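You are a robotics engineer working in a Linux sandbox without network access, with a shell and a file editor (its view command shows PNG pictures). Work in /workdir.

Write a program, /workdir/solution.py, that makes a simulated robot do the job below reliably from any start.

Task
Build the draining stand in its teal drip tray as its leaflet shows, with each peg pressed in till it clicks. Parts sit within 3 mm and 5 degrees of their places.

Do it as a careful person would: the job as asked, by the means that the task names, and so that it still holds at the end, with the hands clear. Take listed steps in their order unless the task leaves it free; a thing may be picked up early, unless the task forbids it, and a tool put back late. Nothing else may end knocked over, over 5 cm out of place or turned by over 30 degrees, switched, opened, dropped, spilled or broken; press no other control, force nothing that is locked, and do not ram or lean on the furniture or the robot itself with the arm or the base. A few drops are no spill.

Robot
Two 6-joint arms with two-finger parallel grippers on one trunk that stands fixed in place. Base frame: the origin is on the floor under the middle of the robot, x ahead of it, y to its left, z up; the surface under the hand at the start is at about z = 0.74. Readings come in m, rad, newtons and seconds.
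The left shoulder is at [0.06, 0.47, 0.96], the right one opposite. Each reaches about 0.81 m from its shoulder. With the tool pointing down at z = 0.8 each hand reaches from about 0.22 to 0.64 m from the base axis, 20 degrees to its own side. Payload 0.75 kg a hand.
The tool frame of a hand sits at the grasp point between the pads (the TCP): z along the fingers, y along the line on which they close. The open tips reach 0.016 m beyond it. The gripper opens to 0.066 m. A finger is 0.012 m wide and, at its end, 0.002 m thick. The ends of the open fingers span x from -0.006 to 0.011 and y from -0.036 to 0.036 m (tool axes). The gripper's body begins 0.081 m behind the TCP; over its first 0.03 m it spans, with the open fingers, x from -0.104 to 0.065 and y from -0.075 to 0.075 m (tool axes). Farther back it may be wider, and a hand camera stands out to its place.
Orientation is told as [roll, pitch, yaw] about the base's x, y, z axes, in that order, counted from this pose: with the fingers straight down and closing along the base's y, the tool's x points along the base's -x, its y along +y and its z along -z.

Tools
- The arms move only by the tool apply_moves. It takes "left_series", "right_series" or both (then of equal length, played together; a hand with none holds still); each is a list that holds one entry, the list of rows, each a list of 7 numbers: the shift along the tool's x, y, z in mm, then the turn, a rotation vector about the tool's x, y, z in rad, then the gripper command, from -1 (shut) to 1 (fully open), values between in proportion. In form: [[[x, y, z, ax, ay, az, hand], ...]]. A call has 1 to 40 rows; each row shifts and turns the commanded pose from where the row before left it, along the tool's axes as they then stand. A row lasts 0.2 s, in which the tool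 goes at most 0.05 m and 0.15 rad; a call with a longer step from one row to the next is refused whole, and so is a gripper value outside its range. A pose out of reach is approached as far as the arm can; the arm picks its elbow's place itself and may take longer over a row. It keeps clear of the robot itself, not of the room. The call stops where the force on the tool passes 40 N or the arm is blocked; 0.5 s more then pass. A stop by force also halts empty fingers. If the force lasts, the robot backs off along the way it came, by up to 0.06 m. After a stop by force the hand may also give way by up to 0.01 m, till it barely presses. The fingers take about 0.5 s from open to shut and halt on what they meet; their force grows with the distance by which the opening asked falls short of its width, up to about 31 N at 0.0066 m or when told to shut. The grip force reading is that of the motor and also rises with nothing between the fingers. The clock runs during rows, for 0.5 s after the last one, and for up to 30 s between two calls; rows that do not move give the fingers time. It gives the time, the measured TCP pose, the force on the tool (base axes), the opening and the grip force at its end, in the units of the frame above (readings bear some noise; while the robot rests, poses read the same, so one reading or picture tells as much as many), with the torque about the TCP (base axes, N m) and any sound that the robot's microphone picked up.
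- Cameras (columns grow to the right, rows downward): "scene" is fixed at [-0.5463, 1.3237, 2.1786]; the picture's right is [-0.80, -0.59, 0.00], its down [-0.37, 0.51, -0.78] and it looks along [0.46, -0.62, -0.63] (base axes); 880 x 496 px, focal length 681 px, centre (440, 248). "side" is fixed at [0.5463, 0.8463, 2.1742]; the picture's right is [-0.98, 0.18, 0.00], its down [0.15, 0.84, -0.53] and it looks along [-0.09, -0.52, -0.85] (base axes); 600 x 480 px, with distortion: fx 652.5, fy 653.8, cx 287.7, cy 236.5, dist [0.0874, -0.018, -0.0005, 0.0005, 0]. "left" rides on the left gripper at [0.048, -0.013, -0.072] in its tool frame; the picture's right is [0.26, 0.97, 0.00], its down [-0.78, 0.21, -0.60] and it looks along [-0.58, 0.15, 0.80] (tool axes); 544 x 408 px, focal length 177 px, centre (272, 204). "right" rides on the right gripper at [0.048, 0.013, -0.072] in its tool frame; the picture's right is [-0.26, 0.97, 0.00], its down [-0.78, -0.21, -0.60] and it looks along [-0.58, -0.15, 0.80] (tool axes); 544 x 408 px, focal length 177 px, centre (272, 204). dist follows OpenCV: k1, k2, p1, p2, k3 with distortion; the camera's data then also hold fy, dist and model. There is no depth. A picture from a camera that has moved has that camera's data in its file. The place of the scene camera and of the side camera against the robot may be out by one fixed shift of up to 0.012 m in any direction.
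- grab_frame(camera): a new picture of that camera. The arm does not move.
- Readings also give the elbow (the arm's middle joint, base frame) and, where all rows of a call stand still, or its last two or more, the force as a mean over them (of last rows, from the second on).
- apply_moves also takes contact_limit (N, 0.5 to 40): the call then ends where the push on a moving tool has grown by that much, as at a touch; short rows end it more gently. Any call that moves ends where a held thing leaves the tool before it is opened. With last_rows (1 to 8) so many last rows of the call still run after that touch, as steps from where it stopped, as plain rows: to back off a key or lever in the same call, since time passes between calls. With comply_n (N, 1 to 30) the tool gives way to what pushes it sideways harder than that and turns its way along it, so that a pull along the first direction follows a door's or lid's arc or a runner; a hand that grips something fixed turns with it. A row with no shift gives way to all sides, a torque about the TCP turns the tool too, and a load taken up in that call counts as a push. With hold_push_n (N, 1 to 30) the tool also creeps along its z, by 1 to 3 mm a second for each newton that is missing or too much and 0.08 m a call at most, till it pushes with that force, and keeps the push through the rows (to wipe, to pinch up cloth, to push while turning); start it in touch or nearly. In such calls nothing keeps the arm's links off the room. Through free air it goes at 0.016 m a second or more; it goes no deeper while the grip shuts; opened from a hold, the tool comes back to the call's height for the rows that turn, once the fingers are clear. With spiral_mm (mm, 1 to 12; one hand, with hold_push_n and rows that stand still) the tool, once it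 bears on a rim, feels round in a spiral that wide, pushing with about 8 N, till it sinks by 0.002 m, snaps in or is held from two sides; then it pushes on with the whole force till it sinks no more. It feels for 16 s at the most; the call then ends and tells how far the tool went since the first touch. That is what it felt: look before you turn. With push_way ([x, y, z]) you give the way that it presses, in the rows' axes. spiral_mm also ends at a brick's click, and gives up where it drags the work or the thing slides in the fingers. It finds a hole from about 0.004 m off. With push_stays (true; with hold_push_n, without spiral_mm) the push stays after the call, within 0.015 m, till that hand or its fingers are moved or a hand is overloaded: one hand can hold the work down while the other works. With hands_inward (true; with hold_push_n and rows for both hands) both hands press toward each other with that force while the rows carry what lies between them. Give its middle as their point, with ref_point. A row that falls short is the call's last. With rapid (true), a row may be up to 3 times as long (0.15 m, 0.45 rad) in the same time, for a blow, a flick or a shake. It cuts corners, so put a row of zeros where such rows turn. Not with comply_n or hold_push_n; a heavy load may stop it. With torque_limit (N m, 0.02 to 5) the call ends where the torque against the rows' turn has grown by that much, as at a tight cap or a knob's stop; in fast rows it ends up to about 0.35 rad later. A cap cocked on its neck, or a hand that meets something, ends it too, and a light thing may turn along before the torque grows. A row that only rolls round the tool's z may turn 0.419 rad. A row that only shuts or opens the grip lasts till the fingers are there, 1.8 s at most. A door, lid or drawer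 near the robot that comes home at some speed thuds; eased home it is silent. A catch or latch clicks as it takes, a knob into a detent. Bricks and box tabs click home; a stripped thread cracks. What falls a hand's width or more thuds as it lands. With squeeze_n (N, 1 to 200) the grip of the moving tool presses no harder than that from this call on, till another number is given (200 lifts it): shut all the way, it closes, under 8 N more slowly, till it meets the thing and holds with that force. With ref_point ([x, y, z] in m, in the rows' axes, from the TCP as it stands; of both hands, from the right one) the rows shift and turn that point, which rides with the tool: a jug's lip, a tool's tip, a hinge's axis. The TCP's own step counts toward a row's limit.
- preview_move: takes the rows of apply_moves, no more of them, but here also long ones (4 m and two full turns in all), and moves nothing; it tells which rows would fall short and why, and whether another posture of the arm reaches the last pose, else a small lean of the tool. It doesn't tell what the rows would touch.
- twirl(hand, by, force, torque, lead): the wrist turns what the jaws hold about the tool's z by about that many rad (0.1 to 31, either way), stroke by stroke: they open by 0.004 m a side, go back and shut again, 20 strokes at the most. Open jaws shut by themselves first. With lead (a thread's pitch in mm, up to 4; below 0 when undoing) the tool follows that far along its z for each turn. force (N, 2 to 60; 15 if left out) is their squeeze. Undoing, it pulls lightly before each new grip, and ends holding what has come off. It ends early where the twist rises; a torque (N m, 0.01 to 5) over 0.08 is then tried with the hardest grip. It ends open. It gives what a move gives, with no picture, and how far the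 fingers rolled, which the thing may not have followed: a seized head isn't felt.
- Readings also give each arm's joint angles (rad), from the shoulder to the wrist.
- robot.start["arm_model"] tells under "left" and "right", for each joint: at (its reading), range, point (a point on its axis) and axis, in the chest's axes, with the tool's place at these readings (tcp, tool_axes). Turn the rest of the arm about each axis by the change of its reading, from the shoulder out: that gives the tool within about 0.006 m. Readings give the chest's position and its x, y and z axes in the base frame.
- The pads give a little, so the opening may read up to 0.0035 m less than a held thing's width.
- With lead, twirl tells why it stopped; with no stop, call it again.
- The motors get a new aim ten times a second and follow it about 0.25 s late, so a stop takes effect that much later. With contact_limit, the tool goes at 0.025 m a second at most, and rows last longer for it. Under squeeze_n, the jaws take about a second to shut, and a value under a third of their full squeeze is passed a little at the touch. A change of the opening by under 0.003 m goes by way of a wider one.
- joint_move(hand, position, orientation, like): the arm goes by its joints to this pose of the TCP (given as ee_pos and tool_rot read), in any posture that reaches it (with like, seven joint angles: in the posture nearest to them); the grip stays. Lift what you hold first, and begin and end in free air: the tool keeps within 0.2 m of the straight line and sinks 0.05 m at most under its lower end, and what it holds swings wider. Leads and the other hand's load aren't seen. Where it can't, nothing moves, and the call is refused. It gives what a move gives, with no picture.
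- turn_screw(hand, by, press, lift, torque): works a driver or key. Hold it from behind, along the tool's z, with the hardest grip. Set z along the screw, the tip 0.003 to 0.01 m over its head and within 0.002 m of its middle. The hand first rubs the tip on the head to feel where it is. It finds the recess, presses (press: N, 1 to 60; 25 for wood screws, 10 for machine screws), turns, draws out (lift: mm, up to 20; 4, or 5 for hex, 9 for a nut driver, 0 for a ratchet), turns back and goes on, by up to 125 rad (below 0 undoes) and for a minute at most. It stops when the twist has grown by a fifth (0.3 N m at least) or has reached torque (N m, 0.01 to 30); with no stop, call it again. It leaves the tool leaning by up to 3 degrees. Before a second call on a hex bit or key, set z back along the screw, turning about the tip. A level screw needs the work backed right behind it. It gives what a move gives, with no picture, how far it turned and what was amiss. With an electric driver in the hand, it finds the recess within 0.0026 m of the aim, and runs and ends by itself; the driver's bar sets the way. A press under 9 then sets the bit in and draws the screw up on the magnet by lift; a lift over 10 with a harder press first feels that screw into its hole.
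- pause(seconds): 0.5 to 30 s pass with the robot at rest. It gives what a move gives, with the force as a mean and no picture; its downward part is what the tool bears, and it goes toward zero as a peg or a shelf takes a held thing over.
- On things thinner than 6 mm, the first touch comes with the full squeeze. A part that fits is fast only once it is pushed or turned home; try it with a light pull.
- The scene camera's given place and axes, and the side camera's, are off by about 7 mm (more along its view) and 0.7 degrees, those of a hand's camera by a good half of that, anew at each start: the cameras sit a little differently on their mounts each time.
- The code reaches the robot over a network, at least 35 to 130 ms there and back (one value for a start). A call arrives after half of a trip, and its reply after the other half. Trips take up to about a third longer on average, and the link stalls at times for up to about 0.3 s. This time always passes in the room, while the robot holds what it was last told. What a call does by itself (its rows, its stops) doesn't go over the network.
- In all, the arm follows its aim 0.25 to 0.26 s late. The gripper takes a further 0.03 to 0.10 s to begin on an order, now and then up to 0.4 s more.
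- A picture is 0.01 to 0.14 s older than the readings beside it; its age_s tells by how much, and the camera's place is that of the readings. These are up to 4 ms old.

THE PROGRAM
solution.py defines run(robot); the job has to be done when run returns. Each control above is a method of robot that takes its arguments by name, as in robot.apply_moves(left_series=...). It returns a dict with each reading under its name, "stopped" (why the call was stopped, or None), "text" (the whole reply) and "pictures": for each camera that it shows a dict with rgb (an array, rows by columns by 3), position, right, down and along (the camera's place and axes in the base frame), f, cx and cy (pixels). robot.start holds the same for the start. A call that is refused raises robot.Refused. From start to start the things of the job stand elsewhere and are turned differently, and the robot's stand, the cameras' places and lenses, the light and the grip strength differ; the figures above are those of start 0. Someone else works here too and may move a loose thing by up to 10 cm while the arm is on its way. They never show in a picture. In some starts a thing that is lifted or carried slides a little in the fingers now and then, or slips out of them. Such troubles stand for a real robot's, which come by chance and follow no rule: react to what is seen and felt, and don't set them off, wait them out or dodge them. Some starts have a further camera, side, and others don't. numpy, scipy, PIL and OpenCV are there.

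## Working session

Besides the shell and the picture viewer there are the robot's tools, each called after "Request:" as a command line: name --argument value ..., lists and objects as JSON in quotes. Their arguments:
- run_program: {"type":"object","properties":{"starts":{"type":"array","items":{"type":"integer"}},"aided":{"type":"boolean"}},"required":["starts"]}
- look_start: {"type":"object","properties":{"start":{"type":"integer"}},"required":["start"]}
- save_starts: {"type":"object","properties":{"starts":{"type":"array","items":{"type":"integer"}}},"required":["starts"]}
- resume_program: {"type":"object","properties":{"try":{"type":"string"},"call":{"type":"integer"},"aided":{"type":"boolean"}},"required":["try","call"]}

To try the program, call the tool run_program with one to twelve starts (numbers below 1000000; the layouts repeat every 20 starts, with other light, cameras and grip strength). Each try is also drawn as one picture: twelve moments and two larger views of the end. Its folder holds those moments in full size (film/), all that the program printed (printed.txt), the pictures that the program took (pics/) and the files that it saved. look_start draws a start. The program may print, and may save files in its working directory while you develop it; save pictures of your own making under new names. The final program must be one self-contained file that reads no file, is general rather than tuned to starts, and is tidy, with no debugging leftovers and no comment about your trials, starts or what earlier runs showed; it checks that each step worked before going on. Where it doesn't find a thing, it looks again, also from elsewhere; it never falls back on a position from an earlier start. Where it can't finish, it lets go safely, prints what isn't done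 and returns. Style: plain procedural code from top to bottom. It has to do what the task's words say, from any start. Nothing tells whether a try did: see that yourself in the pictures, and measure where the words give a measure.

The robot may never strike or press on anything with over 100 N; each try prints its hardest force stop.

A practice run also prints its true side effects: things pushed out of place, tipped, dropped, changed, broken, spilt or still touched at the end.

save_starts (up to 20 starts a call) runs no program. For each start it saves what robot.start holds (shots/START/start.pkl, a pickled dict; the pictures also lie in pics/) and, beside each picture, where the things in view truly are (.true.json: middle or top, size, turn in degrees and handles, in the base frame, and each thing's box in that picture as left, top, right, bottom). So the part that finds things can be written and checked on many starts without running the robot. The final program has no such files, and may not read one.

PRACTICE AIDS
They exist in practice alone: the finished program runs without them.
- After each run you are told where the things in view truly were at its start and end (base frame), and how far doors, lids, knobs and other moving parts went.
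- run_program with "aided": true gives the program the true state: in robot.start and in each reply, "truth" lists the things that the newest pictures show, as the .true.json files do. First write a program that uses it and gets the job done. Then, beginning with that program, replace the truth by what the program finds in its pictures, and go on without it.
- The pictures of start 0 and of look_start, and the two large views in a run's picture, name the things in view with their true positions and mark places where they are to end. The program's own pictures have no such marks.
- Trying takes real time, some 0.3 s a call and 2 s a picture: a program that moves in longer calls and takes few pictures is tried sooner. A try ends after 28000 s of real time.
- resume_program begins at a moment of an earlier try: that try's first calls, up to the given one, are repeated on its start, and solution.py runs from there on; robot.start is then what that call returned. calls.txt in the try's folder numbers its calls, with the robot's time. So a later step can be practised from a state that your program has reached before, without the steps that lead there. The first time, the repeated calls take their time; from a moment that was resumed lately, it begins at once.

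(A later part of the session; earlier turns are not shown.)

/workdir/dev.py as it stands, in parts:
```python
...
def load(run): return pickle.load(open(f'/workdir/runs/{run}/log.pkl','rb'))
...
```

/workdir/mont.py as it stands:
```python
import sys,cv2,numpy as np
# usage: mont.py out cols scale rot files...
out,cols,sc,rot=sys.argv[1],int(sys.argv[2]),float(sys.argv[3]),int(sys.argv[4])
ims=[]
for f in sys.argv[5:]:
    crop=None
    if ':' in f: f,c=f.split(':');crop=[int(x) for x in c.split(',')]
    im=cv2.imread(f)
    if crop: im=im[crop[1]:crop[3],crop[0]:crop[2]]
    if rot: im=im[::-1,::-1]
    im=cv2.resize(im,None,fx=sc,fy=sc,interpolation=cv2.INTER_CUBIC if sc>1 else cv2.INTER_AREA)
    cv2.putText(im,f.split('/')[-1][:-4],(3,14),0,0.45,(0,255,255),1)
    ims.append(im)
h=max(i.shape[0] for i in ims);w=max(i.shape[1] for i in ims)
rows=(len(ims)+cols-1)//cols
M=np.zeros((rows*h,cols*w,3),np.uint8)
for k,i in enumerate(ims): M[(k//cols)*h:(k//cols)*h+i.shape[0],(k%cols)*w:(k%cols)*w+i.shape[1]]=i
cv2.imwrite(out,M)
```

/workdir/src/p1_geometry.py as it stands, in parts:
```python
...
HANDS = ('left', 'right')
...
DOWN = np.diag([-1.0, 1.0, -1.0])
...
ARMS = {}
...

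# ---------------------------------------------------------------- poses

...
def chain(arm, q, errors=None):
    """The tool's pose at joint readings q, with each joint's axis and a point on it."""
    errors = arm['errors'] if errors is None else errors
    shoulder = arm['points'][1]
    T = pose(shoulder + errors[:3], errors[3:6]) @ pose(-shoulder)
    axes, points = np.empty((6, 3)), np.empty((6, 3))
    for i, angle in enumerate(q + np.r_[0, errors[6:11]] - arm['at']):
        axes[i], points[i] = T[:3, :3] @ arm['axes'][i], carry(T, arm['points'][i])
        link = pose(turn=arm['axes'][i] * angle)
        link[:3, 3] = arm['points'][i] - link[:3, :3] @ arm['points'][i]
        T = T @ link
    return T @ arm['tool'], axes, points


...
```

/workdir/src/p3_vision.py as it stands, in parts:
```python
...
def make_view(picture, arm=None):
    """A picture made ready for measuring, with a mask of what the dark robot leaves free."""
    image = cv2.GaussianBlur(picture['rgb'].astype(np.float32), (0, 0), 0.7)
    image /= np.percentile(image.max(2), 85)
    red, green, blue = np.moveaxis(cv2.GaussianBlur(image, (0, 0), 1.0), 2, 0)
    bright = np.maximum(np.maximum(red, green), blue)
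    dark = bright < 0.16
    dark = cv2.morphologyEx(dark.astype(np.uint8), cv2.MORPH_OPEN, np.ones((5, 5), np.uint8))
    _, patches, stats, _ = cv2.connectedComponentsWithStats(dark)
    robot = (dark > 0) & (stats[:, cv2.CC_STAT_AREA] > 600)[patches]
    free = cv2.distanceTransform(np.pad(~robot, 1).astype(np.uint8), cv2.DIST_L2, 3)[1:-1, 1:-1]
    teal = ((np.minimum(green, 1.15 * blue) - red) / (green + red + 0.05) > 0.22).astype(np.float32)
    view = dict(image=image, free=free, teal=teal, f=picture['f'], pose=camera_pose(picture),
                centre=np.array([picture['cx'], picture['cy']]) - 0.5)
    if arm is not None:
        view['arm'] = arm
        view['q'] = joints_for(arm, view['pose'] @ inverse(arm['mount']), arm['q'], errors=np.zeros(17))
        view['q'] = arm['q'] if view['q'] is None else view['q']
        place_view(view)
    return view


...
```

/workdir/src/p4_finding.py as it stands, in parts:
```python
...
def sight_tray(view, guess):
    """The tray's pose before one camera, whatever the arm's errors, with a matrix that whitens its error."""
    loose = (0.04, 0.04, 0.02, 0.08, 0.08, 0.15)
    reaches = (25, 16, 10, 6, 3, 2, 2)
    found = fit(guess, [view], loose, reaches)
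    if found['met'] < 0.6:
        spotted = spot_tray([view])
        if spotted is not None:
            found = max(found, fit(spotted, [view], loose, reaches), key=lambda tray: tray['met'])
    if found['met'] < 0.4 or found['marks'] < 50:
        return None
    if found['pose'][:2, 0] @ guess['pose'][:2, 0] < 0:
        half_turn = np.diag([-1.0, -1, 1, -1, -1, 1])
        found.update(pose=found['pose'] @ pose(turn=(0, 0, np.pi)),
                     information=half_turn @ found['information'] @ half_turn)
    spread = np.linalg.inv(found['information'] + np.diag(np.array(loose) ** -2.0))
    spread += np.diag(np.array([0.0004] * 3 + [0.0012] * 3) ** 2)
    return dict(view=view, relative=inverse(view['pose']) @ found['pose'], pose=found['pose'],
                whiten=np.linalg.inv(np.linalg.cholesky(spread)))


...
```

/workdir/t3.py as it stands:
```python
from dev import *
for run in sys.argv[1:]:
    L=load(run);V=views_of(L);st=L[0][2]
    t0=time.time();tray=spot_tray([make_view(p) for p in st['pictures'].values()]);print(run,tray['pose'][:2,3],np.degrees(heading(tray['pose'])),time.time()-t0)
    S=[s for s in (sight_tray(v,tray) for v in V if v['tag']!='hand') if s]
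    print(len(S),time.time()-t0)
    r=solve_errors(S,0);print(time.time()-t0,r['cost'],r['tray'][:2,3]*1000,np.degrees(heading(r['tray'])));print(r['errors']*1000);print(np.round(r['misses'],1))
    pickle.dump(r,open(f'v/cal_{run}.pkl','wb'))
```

View /workdir/start0/pics/000_scene.png

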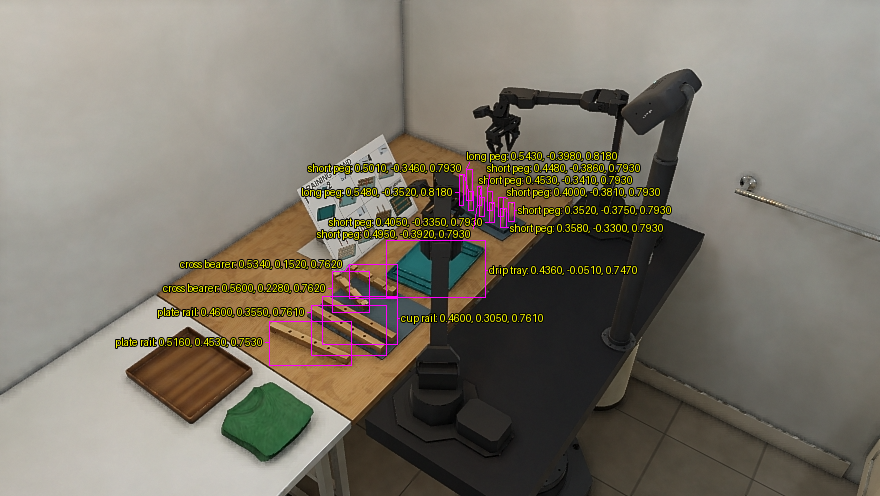

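View /workdir/start0/pics/000_side.png

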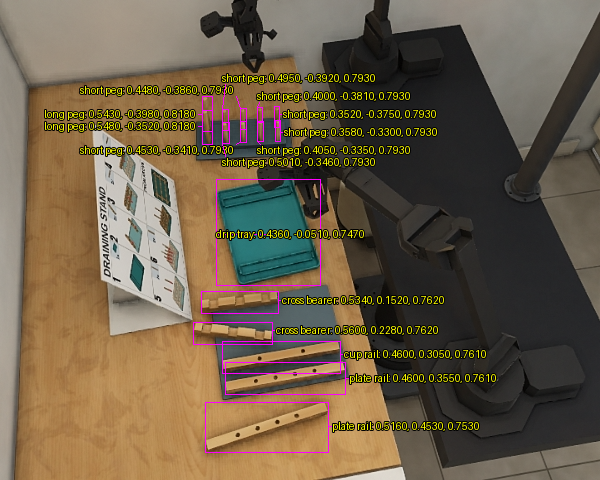

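```bash
cd /workdir; cat exp6.py; cat t2.py t4.py; python3 -c "
import pickle,numpy as np
np.set_printoptions(precision=4,suppress=True)
d=pickle.load(open('shots/0/start.pkl','rb'))
for h in ('left','right'):
  for k,v in d['arm_model'][h].items(): print(h,k,np.array(v).tolist())
print(d['text'])
"; ls runs/007_start25 runs/007_start25/pics | head -50
```

```text
def run(robot):
    robot=Rec(robot)
    try: main(robot)
    finally: robot.save()
def main(robot):
    r=robot.start
    rng=np.random.default_rng(2)
    KK={}
    for h,sy in (('left',1),('right',-1)):
        K=KK[h]=Kin(robot.start['arm_model'][h],np.array(r['chest position']))
        q=np.array(r[h+'_joint angles'])[K.idx]
        n=0
        while n<12:
            p=np.array([rng.uniform(0.3,0.5),sy*rng.uniform(-0.05,0.15),rng.uniform(0.88,0.96)])
            if p[1]<-0.13: p[2]=rng.uniform(0.95,1.0)
            az=np.arctan2(p[1]-0.47*sy,p[0]-0.06)
            lean=rng.uniform(-0.2,0.6)
            R=Rot.from_euler('z',az+rng.uniform(-0.5,0.5)).as_matrix()@rot_of([0,-lean,0])@Rot.from_euler('z',rng.uniform(-1.5,1.5)*(lean<0.35)).as_matrix()
            q1=K.ik(p,R,q)
            if np.linalg.norm(K.fk(q1)[0]-p)>1e-4 or (q1<K.rng[:,0]+0.15).any() or (q1>K.rng[:,1]-0.15).any() or abs(q1[3])>1.3 or abs(q1[4])<0.3: continue
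            try: r=robot.joint_move(hand=h,position=p.tolist(),orientation=rpy_of(R).tolist())
            except robot.Refused as e: continue
            robot.pause(seconds=0.5);robot.tag='cal'
            robot.grab_frame(camera=h);n+=1
        r=robot.joint_move(hand=h,position=[0.35,0.45*sy,1.02],orientation=[0,0,0])
    robot.tag='hand'
    K=KK['left'];K2=KK['right']
    for p,rpy in(([0.36,-0.09,1.0],[0,-0.8,1.45]),([0.36,-0.1,1.1],[0,-0.6,1.45])):
        p2=np.array([0.36,0.08,0.97]);R2=rot_of([0,0,-0.9])
        q=K.ik(p2,R2,[0.8,0.4,1.2,0,1.3,0]);q[5]=-2.9;p2,R2=K.fk(q)
        robot.joint_move(hand='left',position=p2.tolist(),orientation=rpy_of(R2).tolist(),like=[q[0],q[1],0,*q[2:]])
        robot.joint_move(hand='right',position=p,orientation=rpy)
        for i in range(15):
            robot.pause(seconds=0.5)
            robot.grab_frame(camera='right')
            if i<14: robot.apply_moves(left_series=[[[0,0,0,0,0,-0.2*np.sign(np.dot(K.ax[5],K.R[:,2]))*-1,1]]*2])
from dev import *
L=load('004_start25');V=views_of(L)
W,_=pickle.load(open('v/w25.pkl','rb'))
for v,w in zip(V,W): v['pose']=pose(w['Cw'],w['Rw']);v['f']+=w['k'][0];v['centre']=v['centre']+w['k'][1:3]
tray,bars=pickle.load(open('v/t25.pkl','rb'))
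tray['pose']=flat_pose(*tray['pose'][:2,3],TABLE,heading(tray['pose']))
D=[]
for v in V:
    P,S,px,n=edge_marks(tray,v,bars)
    if not len(P): continue
    f,sh=find_edges(v,S,px,n,6)
    u=px+f[:,None]*n;ray=np.c_[(u-v['centre'])/v['f'],np.ones(len(u))]
    Tr=inverse(tray['pose'])@v['pose'];ray=ray@Tr[:3,:3].T;C=Tr[:3,3]
    for p,r,s in zip(P,ray,sh):
        ax=0 if abs(abs(p[0])-0.145)<1e-6 else 1
        o=np.eye(3)[ax]*np.sign(p[ax])
        ang=np.arctan2(r@o,-r[2])   # >0: looking outward (far side)
        if s>0.06 and np.linalg.norm(p-C)<0.33:
            t=(0.014-C[2])/r[2];D.append((ax,np.sign(p[ax]),ang,(C+t*r)@o-TRAY_SIZE[ax]/2))
D=np.array(D)
for a in range(-70,70,10):
    s=f'{a+5:4d} tan {np.tan(np.radians(a+5)):5.2f}'
    for ax in(0,1):
        for sg in(-1,1):
            m=(D[:,0]==ax)&(D[:,1]==sg)&(np.abs(np.degrees(D[:,2])-a-5)<5)
            s+=f' {np.median(D[m,3])*1000:6.2f}({m.sum():3d})' if m.sum()>5 else ' '*12
    print(s)
# bar sizes
def cost(kind,which,**ch):
    global NOTCH
    sz=dict(BARS[kind]);import dev
    old=dev.NOTCH
    if 'NOTCH' in ch: dev.NOTCH=ch.pop('NOTCH')
    sz.update(ch);SHAPES[kind]=bar_shape(**sz);dev.NOTCH=old;c=[]
    for i in which:
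        for v in V[:30]:
            if np.linalg.norm(v['pose'][:3,3]-bars[i]['pose'][:3,3])>0.3: continue
            P,S,px,n=edge_marks(bars[i],v,bars)
            if len(P):
                f,sh=find_edges(v,S,px,n,3);c.append(np.exp(-f**2/0.5)*(sh>0.012))
    return round(np.concatenate(c).mean(),4)
print('depth b',[(d,cost('bearer',[0,1],depth=d/1000)) for d in(6,7,8,9,10,11)])
print('notch b',[(d,cost('bearer',[0,1],NOTCH=d/1000)) for d in(20,20.5,21,21.5,22,23)])
print('lane b',[(d,cost('bearer',[0,1],notches=(-d/1000,0,d/1000))) for d in(61,61.5,62,62.5,63)])
print('depth r',[(d,cost('plate rail',[2,3],depth=d/1000)) for d in(5,6,7,8,9,10,11)])
print('cup',[(d,cost('cup rail',[4],holes=(-d/1000,d/1000))) for d in(48,48.5,49,49.5,50,50.5)])
print('plate',[(d,cost('plate rail',[2,3],holes=np.array([-1.5,-.5,.5,1.5])*d/1000)) for d in(43.5,44,44.5)])
from dev import *
L=load('007_start25');V=views_of(L);cal=pickle.load(open('v/cal_004_start25.pkl','rb'))
for h,e in zip(HANDS,cal['errors']): ARMS[h]['errors']=e
s=0.0015
g=[np.arange(-0.14,0.1,s),np.arange(-0.1,0.1,s),np.arange(-0.24,0.03,s)]
G=np.stack(np.meshgrid(*g,indexing='ij'),-1).astype(np.float32);cnt=np.zeros(G.shape[:3],np.uint8);ims=[]
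for v in V:
    if v['tag']!='hand': continue
    place_view(v);take_reading(ARMS['left'],L[v['call']-1][2]);T=tool_pose(ARMS['left'])
    px=project(v,carry(T,G.reshape(G.shape[0],-1,3)))
    br=(v['image'].max(2)>0.5).astype(np.float32)
    cnt+=(sample(br,px)>0.9).reshape(cnt.shape);ims.append(draw(dict(v,free=v['free']+1),[],sc=1))
occ=cnt<1
pickle.dump((g,occ),open('v/hull.pkl','wb'))
def show(m,ga,gb):
    im=cv2.resize((255-m*180).astype(np.uint8).T,None,fx=3,fy=3,interpolation=cv2.INTER_NEAREST);im=cv2.cvtColor(im,cv2.COLOR_GRAY2BGR)
    for x in np.arange(-0.24,0.11,0.02):
        a=int((x-ga[0])/s*3+1);b=int((x-gb[0])/s*3+1);c=(0,0,255) if abs(x)<1e-6 else (255,150,0)
        cv2.line(im,(a,0),(a,999),c);cv2.line(im,(0,b),(999,b),c)
    return im
sheet([show(occ.any(1),g[0],g[2]),show(occ.any(0),g[1],g[2]),ims[3],ims[7],ims[18],ims[22]],3)
for z in (0.014,0.008,0,-0.01,-0.02,-0.03,-0.04,-0.05,-0.06,-0.07,-0.08,-0.09,-0.1,-0.12,-0.14,-0.16,-0.18):
    m=occ[:,:,int(round((z-g[2][0])/s))];i,j=np.nonzero(m)
    if len(i): print(z,'x',g[0][[i.min(),i.max()]]*1000,'y',g[1][[j.min(),j.max()]]*1000)
left at [0.96953, 0.58626, 0.0, 0.9807, 0.0, 1.5989, 0.96395]
left range [[-3.05433, 3.05433], [-1.81514, 1.22173], [0.0, 0.0], [0.03491, 3.10669], [-3.05433, 3.05433], [-1.8326, 2.19911], [-3.05433, 3.05433]]
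left point [[0.06, 0.47, -0.0481], [0.06, 0.47, 0.0], [0.06, 0.47, 0.0], [0.182, 0.2922, 0.2169], [0.2951, 0.1273, 0.2177], [0.3517, 0.0448, 0.2181], [0.3502, 0.0469, 0.1134]]
left axis [[0.0, 0.0, -1.0], [0.8246, 0.5657, 0.0], [0.0, 0.0, 0.0], [0.8246, 0.5657, 0.0], [-0.5657, 0.8246, -0.0038], [0.8246, 0.5657, 0.0], [0.0137, -0.02, 0.9997]]
left slides [False, False, False, False, False, False, False]
left tcp [0.349, 0.0488, 0.0184]
left tool_axes [[-0.9999, 0.0046, 0.013], [0.0048, 0.9998, 0.02], [-0.0129, 0.02, -0.9997]]
right at [0.24016, 0.0295, 0.0, 1.68564, 0.00035, 1.4481, 0.23859]
right range [[-3.05433, 3.05433], [-1.81514, 1.22173], [0.0, 0.0], [0.03491, 3.10669], [-3.05433, 3.05433], [-1.8326, 2.19911], [-3.05433, 3.05433]]
right point [[0.06, -0.47, -0.048], [0.06, -0.47, 0.0], [0.06, -0.47, 0.0], [0.1264, -0.4537, 0.2981], [0.3187, -0.4067, 0.2693], [0.4148, -0.3831, 0.2549], [0.4126, -0.3836, 0.1502]]
right axis [[0.0, 0.0, 1.0], [-0.2378, 0.9713, 0.0], [0.0, 0.0, 0.0], [-0.2378, 0.9713, 0.0], [0.9612, 0.2353, -0.1439], [-0.2378, 0.9713, 0.0003], [-0.0211, -0.0048, -0.9998]]
right slides [False, False, False, False, False, False, False]
right tcp [0.4106, -0.3841, 0.0552]
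right tool_axes [[-0.9998, -0.0007, 0.0203], [-0.0008, 1.0, -0.0048], [-0.0203, -0.0048, -0.9998]]
time_s: 0.0
left_ee_pos: [0.3492, 0.0488, 0.9783]
left_tool_rot: [0.019, 0.012, -0.005]
left_force: [-0.7, 0.1, -0.4]
left_ft_torque: [0.01, 0.03, 0.0]
left_grip_width: 0.0663
left_grasp_force: 0.1
left_joint angles: [0.969, 0.586, 0.0, 0.981, 0.0, 1.599, 0.963]
left_elbow: [0.181, 0.2913, 1.1755]
right_ee_pos: [0.4106, -0.384, 1.0152]
right_tool_rot: [-0.005, 0.021, 0.0]
right_force: [-0.1, -0.2, 1.0]
right_ft_torque: [-0.03, 0.02, 0.03]
right_grip_width: 0.0658
right_grasp_force: 0.0
right_joint angles: [0.241, 0.03, 0.0, 1.686, 0.0, 1.449, 0.239]
right_elbow: [0.1268, -0.4557, 1.2611]
chest position: [0.0, -0.0, 0.9599]
chest axes: [[1.0, 0.0, 0.0], [0.0, 1.0, 0.0], [0.0, 0.0, 1.0]]
runs/007_start25:
calls.txt
film
film.png
log.pkl
pics
printed.txt
solution.py

runs/007_start25/pics:
000_left.json
000_left.png
000_right.json
000_right.png
000_scene.json
000_scene.png
000_side.json
000_side.png
003_left.json
003_left.png
007_left.json
007_left.png
010_left.json
010_left.png
014_left.json
014_left.png
017_left.json
017_left.png
021_left.json
021_left.png
024_left.json
024_left.png
028_left.json
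028_left.png
031_left.json
031_left.png
035_left.json
035_left.png
038_left.json
038_left.png
042_left.json
042_left.png
047_right.json
047_right.png
050_right.json
050_right.png
054_right.json
054_right.png
057_right.json
057_right.png
```

```bash
cd /workdir; ls runs/005_start112/pics/*.png runs/004_start13/pics/*.png | tr '\n' ' ' | sed 's#runs/##g;s#/pics##g' | cut -c1-1500; python3 mont.py v/a.png 4 0.72 1 $(for s in 1 2 4 7 9 12 14 17; do ls shots/$s/pics/*_left.png shots/$s/pics/*_right.png; done)
```

```text
004_start13/000_left.png 004_start13/000_right.png 004_start13/000_scene.png 004_start13/000_side.png 004_start13/003_left.png 004_start13/008_left.png 004_start13/012_left.png 004_start13/017_left.png 004_start13/022_left.png 004_start13/027_left.png 004_start13/031_left.png 004_start13/036_left.png 004_start13/040_left.png 004_start13/043_left.png 004_start13/048_left.png 004_start13/053_left.png 004_start13/057_left.png 004_start13/062_left.png 004_start13/067_left.png 004_start13/071_left.png 004_start13/076_left.png 004_start13/081_left.png 004_start13/086_left.png 004_start13/090_left.png 004_start13/095_left.png 004_start13/100_left.png 004_start13/105_left.png 004_start13/110_left.png 004_start13/114_left.png 004_start13/119_left.png 004_start13/124_left.png 004_start13/128_left.png 004_start13/133_left.png 004_start13/138_left.png 004_start13/144_right.png 004_start13/147_right.png 004_start13/150_right.png 004_start13/155_right.png 004_start13/158_right.png 004_start13/162_right.png 004_start13/165_right.png 004_start13/168_right.png 004_start13/173_right.png 004_start13/177_right.png 004_start13/181_right.png 004_start13/184_right.png 004_start13/188_right.png 004_start13/192_right.png 004_start13/196_right.png 004_start13/199_right.png 004_start13/203_right.png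 004_start13/206_right.png 004_start13/210_right.png 004_start13/214_right.png 004_start13/218_right.png 004_start13/221_right.png 004_start13/225_right.png 004_start13/229_right.png 004_start13/232_right.pn
```

View /workdir/v/a.png

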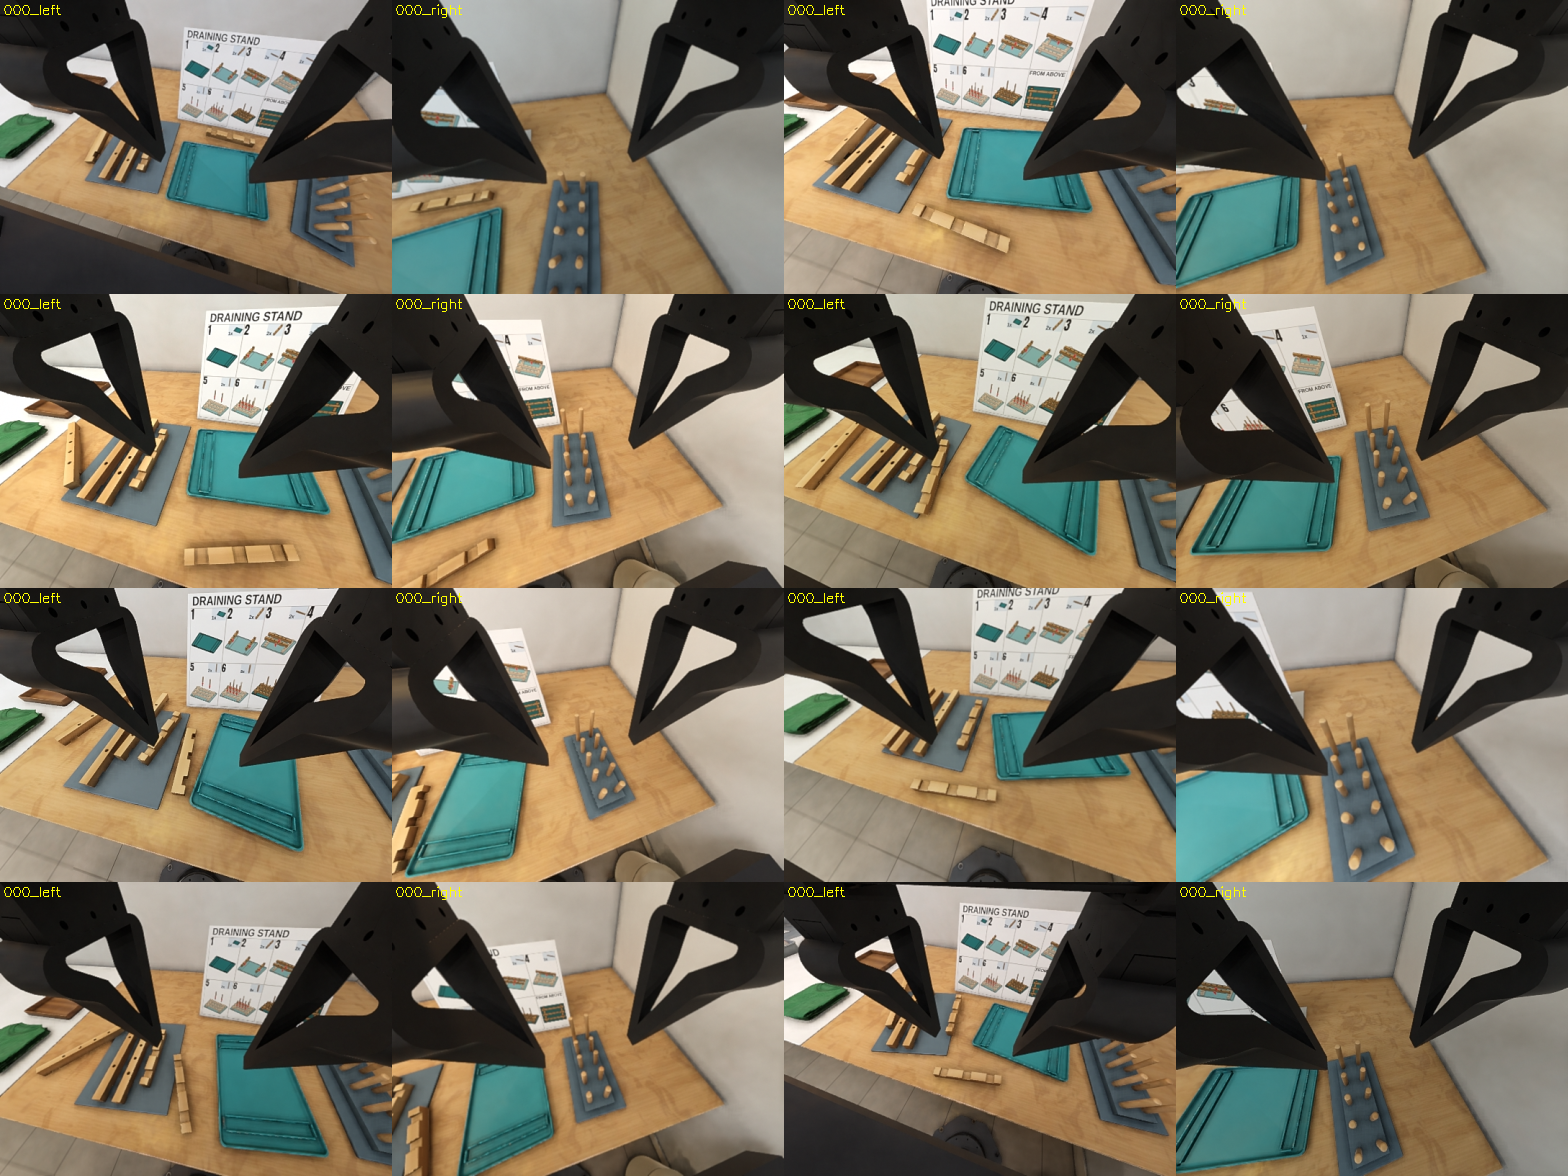

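```bash
cd /workdir; cp -r src src_old; python3 - <<'EOF'
s=open('src/p1_geometry.py').read()
head=s[:s.index('# ---------------------------------------------------------------- poses')]
body='''# ---------------------------------------------------------------- poses (single or stacked)

def pose(position=(0, 0, 0), turn=np.eye(3)):
    T = np.zeros(np.broadcast_shapes(np.shape(position)[:-1], turn.shape[:-2]) + (4, 4))
    T[..., :3, :3], T[..., :3, 3], T[..., 3, 3] = turn, position, 1
    return T


def spin(axis, angles):
    """Rotations about the x, y or z axis (0, 1 or 2)."""
    i, j = (axis + 1) % 3, (axis + 2) % 3
    R = np.zeros(np.shape(angles) + (3, 3))
    R[..., axis, axis], R[..., i, i], R[..., j, j] = 1, np.cos(angles), np.cos(angles)
    R[..., j, i], R[..., i, j] = np.sin(angles), -np.sin(angles)
    return R


def rotation(vector):
    return Rotation.from_rotvec(vector).as_matrix()


def rotation_vector(R):
    return Rotation.from_matrix(R).as_rotvec()


def inverse(T):
    back = np.swapaxes(T[..., :3, :3], -1, -2)
    return pose(-(back @ T[..., :3, 3:])[..., 0], back)


def difference(A, B):
    """Shift and turn that lead from A to B, in A's axes."""
    D = inverse(A) @ B
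    return np.concatenate([D[..., :3, 3], rotation_vector(D[..., :3, :3])], -1)


def moved(T, step):
    step = np.array(step, float)
    return T @ pose(step[..., :3], rotation(step[..., 3:]))


def shifted(T, shift):
    return pose(shift) @ T


def carry(T, points):
    offset = T[..., :3, 3] if T.ndim == 2 else T[..., None, :3, 3]
    return np.asarray(points) @ np.swapaxes(T[..., :3, :3], -1, -2) + offset


def size(v):
    return np.linalg.norm(v, axis=-1)


def unit(v):
    return v / np.maximum(size(v), 1e-12)[..., None]


def heading(T):
    return np.arctan2(T[1, 0], T[0, 0])


def flat_pose(x, y, z, yaw):
    return pose((x, y, z), spin(2, yaw))


# ---------------------------------------------------------------- arms

JOINT_AXES = (2, 1, 1, 0, 1, 0)
TOOL_IN_WRIST = spin(1, np.pi / 2)
EASY_RANGE = np.array([(-1.5, 1.5), (-2.6, 0.2), (0.36, 2.5), (-2.2, 2.2), (0.3, 1.85), (-2.95, 2.95)])
NO_ERRORS = np.zeros(17)


def new_arm(start, hand):
    """An arm's record. Its angles count from the arm stretched out ahead. 'errors' holds what the
    readings miss: the base's shift and turn, five joint offsets and the camera's shift and turn."""
    model = start['arm_model'][hand]
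    points = np.array(model['point'])[size(np.array(model['axis'])) > 0.5]
    upper, fore, palm = size(np.diff([points[1], points[2], points[4], model['tcp']], axis=0))
    arm = dict(hand=hand, shoulder=points[1] + start['chest position'], lengths=(0, upper, fore, 0, 0, palm),
               errors=NO_ERRORS, way=np.zeros(6), grip=1.0, load=None,
               mount=inverse(read_pose(start, hand)) @ camera_pose(start['pictures'][hand]))
    take_reading(arm, start)
    arm['aim'] = arm['q']
    return arm


def read_pose(reply, hand):
    return pose(reply[hand + '_ee_pos'], Rotation.from_euler('xyz', reply[hand + '_tool_rot']).as_matrix() @ DOWN)


def camera_pose(picture):
    axes = np.array([picture[key] for key in ('right', 'down', 'along')]).T
    return pose(picture['position'], rotation(rotation_vector(axes)))


def take_reading(arm, reply):
    hand = arm['hand']
    arm.update(q=joints_for(arm, read_pose(reply, hand), NO_ERRORS), opening=reply[hand + '_grip_width'],
               force=np.array(reply[hand + '_force']))


def chain(arm, q, errors=None):
    """The tool's pose at joint readings q, with each joint's axis and a point on it."""
    errors = arm['errors'] if errors is None else errors
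    q = q + np.r_[0, errors[6:11]]
    R = np.broadcast_to(rotation(errors[3:6]), q.shape[:-1] + (3, 3))
    point = np.broadcast_to(arm['shoulder'] + errors[:3], q.shape[:-1] + (3,))
    axes, points = [], []
    for i, axis in enumerate(JOINT_AXES):
        axes.append(R[..., axis])
        points.append(point)
        R = R @ spin(axis, q[..., i])
        point = point + arm['lengths'][i] * R[..., 0]
    return pose(point, R @ TOOL_IN_WRIST), np.stack(axes, -2), np.stack(points, -2)


def tool_pose(arm, q=None, errors=None):
    return chain(arm, arm['q'] if q is None else q, errors)[0]


def eye_in_tool(arm, errors=None):
    return moved(arm['mount'], (arm['errors'] if errors is None else errors)[11:])


def joints_for(arm, goal, errors=None):
    """The joint readings, elbow up and wrist bent, that put the tool at the goal if it is in reach."""
    errors = arm['errors'] if errors is None else errors
    _, upper, fore, _, _, palm = arm['lengths']
    goal = inverse(pose(arm['shoulder'] + errors[:3], rotation(errors[3:6]))) @ goal
    x, y, z = np.moveaxis(goal[..., :3, 3] - palm * goal[..., :3, 2], -1, 0)
    waist = np.arctan2(y, x)
    elbow = np.arccos(np.clip((x * x + y * y + z * z - upper ** 2 - fore ** 2) / (2 * upper * fore), -1, 1))
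    shoulder = -np.arctan2(z, np.hypot(x, y)) - np.arctan2(fore * np.sin(elbow), upper + fore * np.cos(elbow))
    W = spin(1, -shoulder - elbow) @ spin(2, -waist) @ goal[..., :3, :3] @ TOOL_IN_WRIST.T
    wrist = (np.arctan2(W[..., 1, 0], -W[..., 2, 0]), np.arccos(np.clip(W[..., 0, 0], -1, 1)),
             np.arctan2(W[..., 0, 1], W[..., 0, 2]))
    return np.stack([waist, shoulder, elbow, *wrist], -1) - np.r_[0, errors[6:11]]


def room(q):
    """How far the joints are from the ends of their easy range; below zero outside it."""
    return np.minimum(q - EASY_RANGE[:, 0], EASY_RANGE[:, 1] - q).min(-1)
'''
open('src/p1_geometry.py','w').write(head+body)
s=open('src/p3_vision.py').read()
s=s.replace("""        view['q'] = joints_for(arm, view['pose'] @ inverse(arm['mount']), arm['q'], errors=np.zeros(17))
        view['q'] = arm['q'] if view['q'] is None else view['q']
""","""        view['q'] = joints_for(arm, view['pose'] @ inverse(arm['mount']), NO_ERRORS)
""")
open('src/p3_vision.py','w').write(s)
s=open('src/p4_finding.py').read()
s=s.replace("pose(turn=(0, 0, np.pi))","pose(turn=spin(2, np.pi))").replace("arm['points'][1]","arm['shoulder']")
open('src/p4_finding.py','w').write(s)
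EOF
cat > t5.py <<'EOF'
from dev import *
L=load('004_start25')
for h in HANDS: ARMS[h]=new_arm(L[0][2],h)
for h in HANDS:
    D=[]
    for n,k,r in L:
        if h+'_ee_pos' in r:
            take_reading(ARMS[h],r);a=np.array(r[h+'_joint angles'])[[0,1,3,4,5,6]]
            D.append(np.r_[ARMS[h]['q'],a,np.abs(difference(tool_pose(ARMS[h]),read_pose(r,h))).max()])
    D=np.array(D);print(h,ARMS[h]['lengths'],D[:,12].max())
    for i in range(6):
        p=np.polyfit(D[:,6+i],D[:,i],1);print(i,np.round(p,4).tolist(),np.std(np.polyval(p,D[:,6+i])-D[:,i])*1000)
print(L[1][2].keys()); print([k for k in L if k[0]=='grab_frame'][0][2]['pictures']['left'].keys()); print({a:b for a,b in [k for k in L if k[0]=='grab_frame'][0][2]['pictures']['left'].items() if a!='rgb'})
EOF
python3 t5.py; python3 t3.py 004_start25 004_start3 004_start13
```

```text
left (0, np.float64(0.30585566857588237), np.float64(0.3000841215392777), 0, 0, np.float64(0.19976313473711813)) 4.440892098500626e-16
0 [-1.0, -0.0001] 0.7531010000524041
1 [1.0006, -1.3754] 0.8830322469344997
2 [1.0, -0.1954] 1.0616893959272833
3 [-1.0038, -0.0] 1.1125345195975687
4 [1.0013, -0.002] 1.2268717912643223
5 [-1.0003, -0.0007] 1.210453913090242
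right (0, np.float64(0.3058179196842461), np.float64(0.2999521795220032), 0, 0, np.float64(0.19973727744214398)) 3.1804834892819467e-16
0 [0.9996, 0.0] 0.5396655404677703
1 [1.0006, -1.3752] 0.6230886069259766
2 [0.9996, -0.1947] 0.7800089722947792
3 [1.002, -0.0001] 0.9696622737605256
4 [0.9982, 0.0007] 1.0271777542118024
5 [0.9994, -0.0002] 1.6034137762795542
dict_keys(['stopped', 'text', 'time_s', 'left_ee_pos', 'left_tool_rot', 'left_force', 'left_ft_torque', 'left_grip_width', 'left_grasp_force', 'left_joint angles', 'left_elbow', 'right_ee_pos', 'right_tool_rot', 'right_force', 'right_ft_torque', 'right_grip_width', 'right_grasp_force', 'right_joint angles', 'right_elbow', 'chest position', 'chest axes', 'pictures'])
dict_keys(['position', 'right', 'down', 'along', 'f', 'cx', 'cy', 'age_s', 'rgb'])
{'position': array([0.33, 0.28, 0.93]), 'right': array([ 0.41,  0.91, -0.08]), 'down': array([ 0.68, -0.24,  0.69]), 'along': array([ 0.61, -0.34, -0.72]), 'f': 176.9, 'cx': 272.0, 'cy': 204.0, 'age_s': 0.114}
004_start25 [ 0.45 -0.07] -70.0 1.031601905822754
55 9.615137815475464
10.266567707061768 87.20475961096108 [434.81 -75.79] -70.29951660606375
[[  0.34   1.7    1.74  -9.48 -10.47  25.05  17.27  -7.27 -76.25  29.86  55.64   0.03   0.71   6.82   2.06   5.96   4.79]
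 [ -0.34  -1.7    0.64  -0.44   5.2    7.08  -2.16  -2.58 -16.49   6.11  -4.04   4.15  -2.44  -9.7    2.39  -2.24  -1.87]]
[1.7 1.3 1.5 0.7 1.9 1.5 1.5 1.2 1.  0.8 0.9 1.3 1.5 1.9 1.  1.2 1.6 1.6 1.7 0.9 2.6 1.6 2.  1.  1.3 1.2 1.3 1.4 0.7 1.3 0.6 0.2 0.6 0.3 0.4 1.3 0.9 1.5 0.9 0.7 0.9 1.1 0.9 0.8 0.7 1.4 0.7 0.8 0.3
 0.5 0.8 0.6 0.4 1.2 1.7]
004_start3 [ 0.45 -0.1 ] -22.0 0.9676005840301514
52 15.07109808921814
15.619908332824707 198.60528293874722 [ 456.69 -102.08] -23.90826023916932
[[ -0.75  -1.22   2.11   2.84  -5.02 -44.87  10.39  -7.26  98.71 -30.35  -3.54  -1.24   0.69  -3.64   1.21  -2.44  -1.78]
 [  0.75   1.22   0.42   4.58   0.32 -26.04   1.05  -0.24  39.04  39.45  73.83   2.97  -0.34  -3.68   2.64  -2.96  -1.86]]
[  1.7   1.5   1.2   0.7   1.2   0.6   3.1   1.1   2.9   2.3   1.9   3.5   1.8   3.    1.4   1.6   2.1   1.9   1.3 403.4   1.5   1.2   1.1   1.4   0.6   1.3   1.3   0.8   0.6   0.7   0.9   0.6   2.5
   1.1   2.    0.9   0.9   1.2   1.1   1.1   1.3   1.1   1.3   0.5   1.5   1.2   1.2   1.1   0.8   0.3   1.2   1.7]
004_start13 [ 0.45 -0.04] 80.0 1.1057584285736084
55 12.74975848197937
13.317320108413696 117.35899132699832 [459.66 -38.89] 79.5965647694738
[[  0.14   1.11   1.33  -2.97  -0.56  11.56   1.71   2.74  -9.81   4.35 -20.04   2.83  -2.68   8.81  -3.72  -0.9   -0.92]
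 [ -0.14  -1.11   0.63   3.72   5.98   1.76  -5.3    0.9   19.32 -26.84  88.26  -1.94  -2.5   -2.57   1.18   1.38   1.68]]
[2.1 1.  1.4 1.4 1.3 0.8 3.2 1.4 1.9 1.9 1.  1.4 2.7 1.8 1.3 2.5 0.9 2.4 1.4 1.  1.1 1.1 2.2 0.9 2.2 0.8 1.  2.1 1.9 0.9 1.2 1.8 1.  0.7 0.5 1.8 1.3 2.1 0.6 1.4 1.1 0.8 1.2 0.6 1.1 1.1 1.4 2.6 0.9
 1.2 2.1 0.9 1.2 1.2 1.9]
```

```bash
cd /workdir; sed -i 's/(-2.6, 0.2), (0.36, 2.5)/(-2.6, -0.2), (0.36, 2.5)/' src/p1_geometry.py
python3 mont.py v/a.png 2 1.5 1 runs/004_start25/pics/{144,150,168,188}_right.png 2>/dev/null || ls runs/004_start25/pics/*right.png | head -40
```

```text
runs/004_start25/pics/000_right.png
runs/004_start25/pics/143_right.png
runs/004_start25/pics/146_right.png
runs/004_start25/pics/149_right.png
runs/004_start25/pics/154_right.png
runs/004_start25/pics/157_right.png
runs/004_start25/pics/161_right.png
runs/004_start25/pics/164_right.png
runs/004_start25/pics/167_right.png
runs/004_start25/pics/172_right.png
runs/004_start25/pics/176_right.png
runs/004_start25/pics/180_right.png
runs/004_start25/pics/183_right.png
runs/004_start25/pics/187_right.png
runs/004_start25/pics/191_right.png
runs/004_start25/pics/195_right.png
runs/004_start25/pics/198_right.png
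runs/004_start25/pics/202_right.png
runs/004_start25/pics/205_right.png
runs/004_start25/pics/209_right.png
runs/004_start25/pics/213_right.png
runs/004_start25/pics/217_right.png
runs/004_start25/pics/220_right.png
runs/004_start25/pics/224_right.png
runs/004_start25/pics/228_right.png
runs/004_start25/pics/231_right.png
runs/004_start25/pics/236_right.png
runs/004_start25/pics/240_right.png
runs/004_start25/pics/244_right.png
runs/004_start25/pics/247_right.png
runs/004_start25/pics/251_right.png
```

```bash
cd /workdir; python3 mont.py v/a.png 4 0.72 1 runs/004_start25/pics/{143,149,157,164,172,180,187,195,202,209,217,224}_right.png
```

```text
(no output)
```

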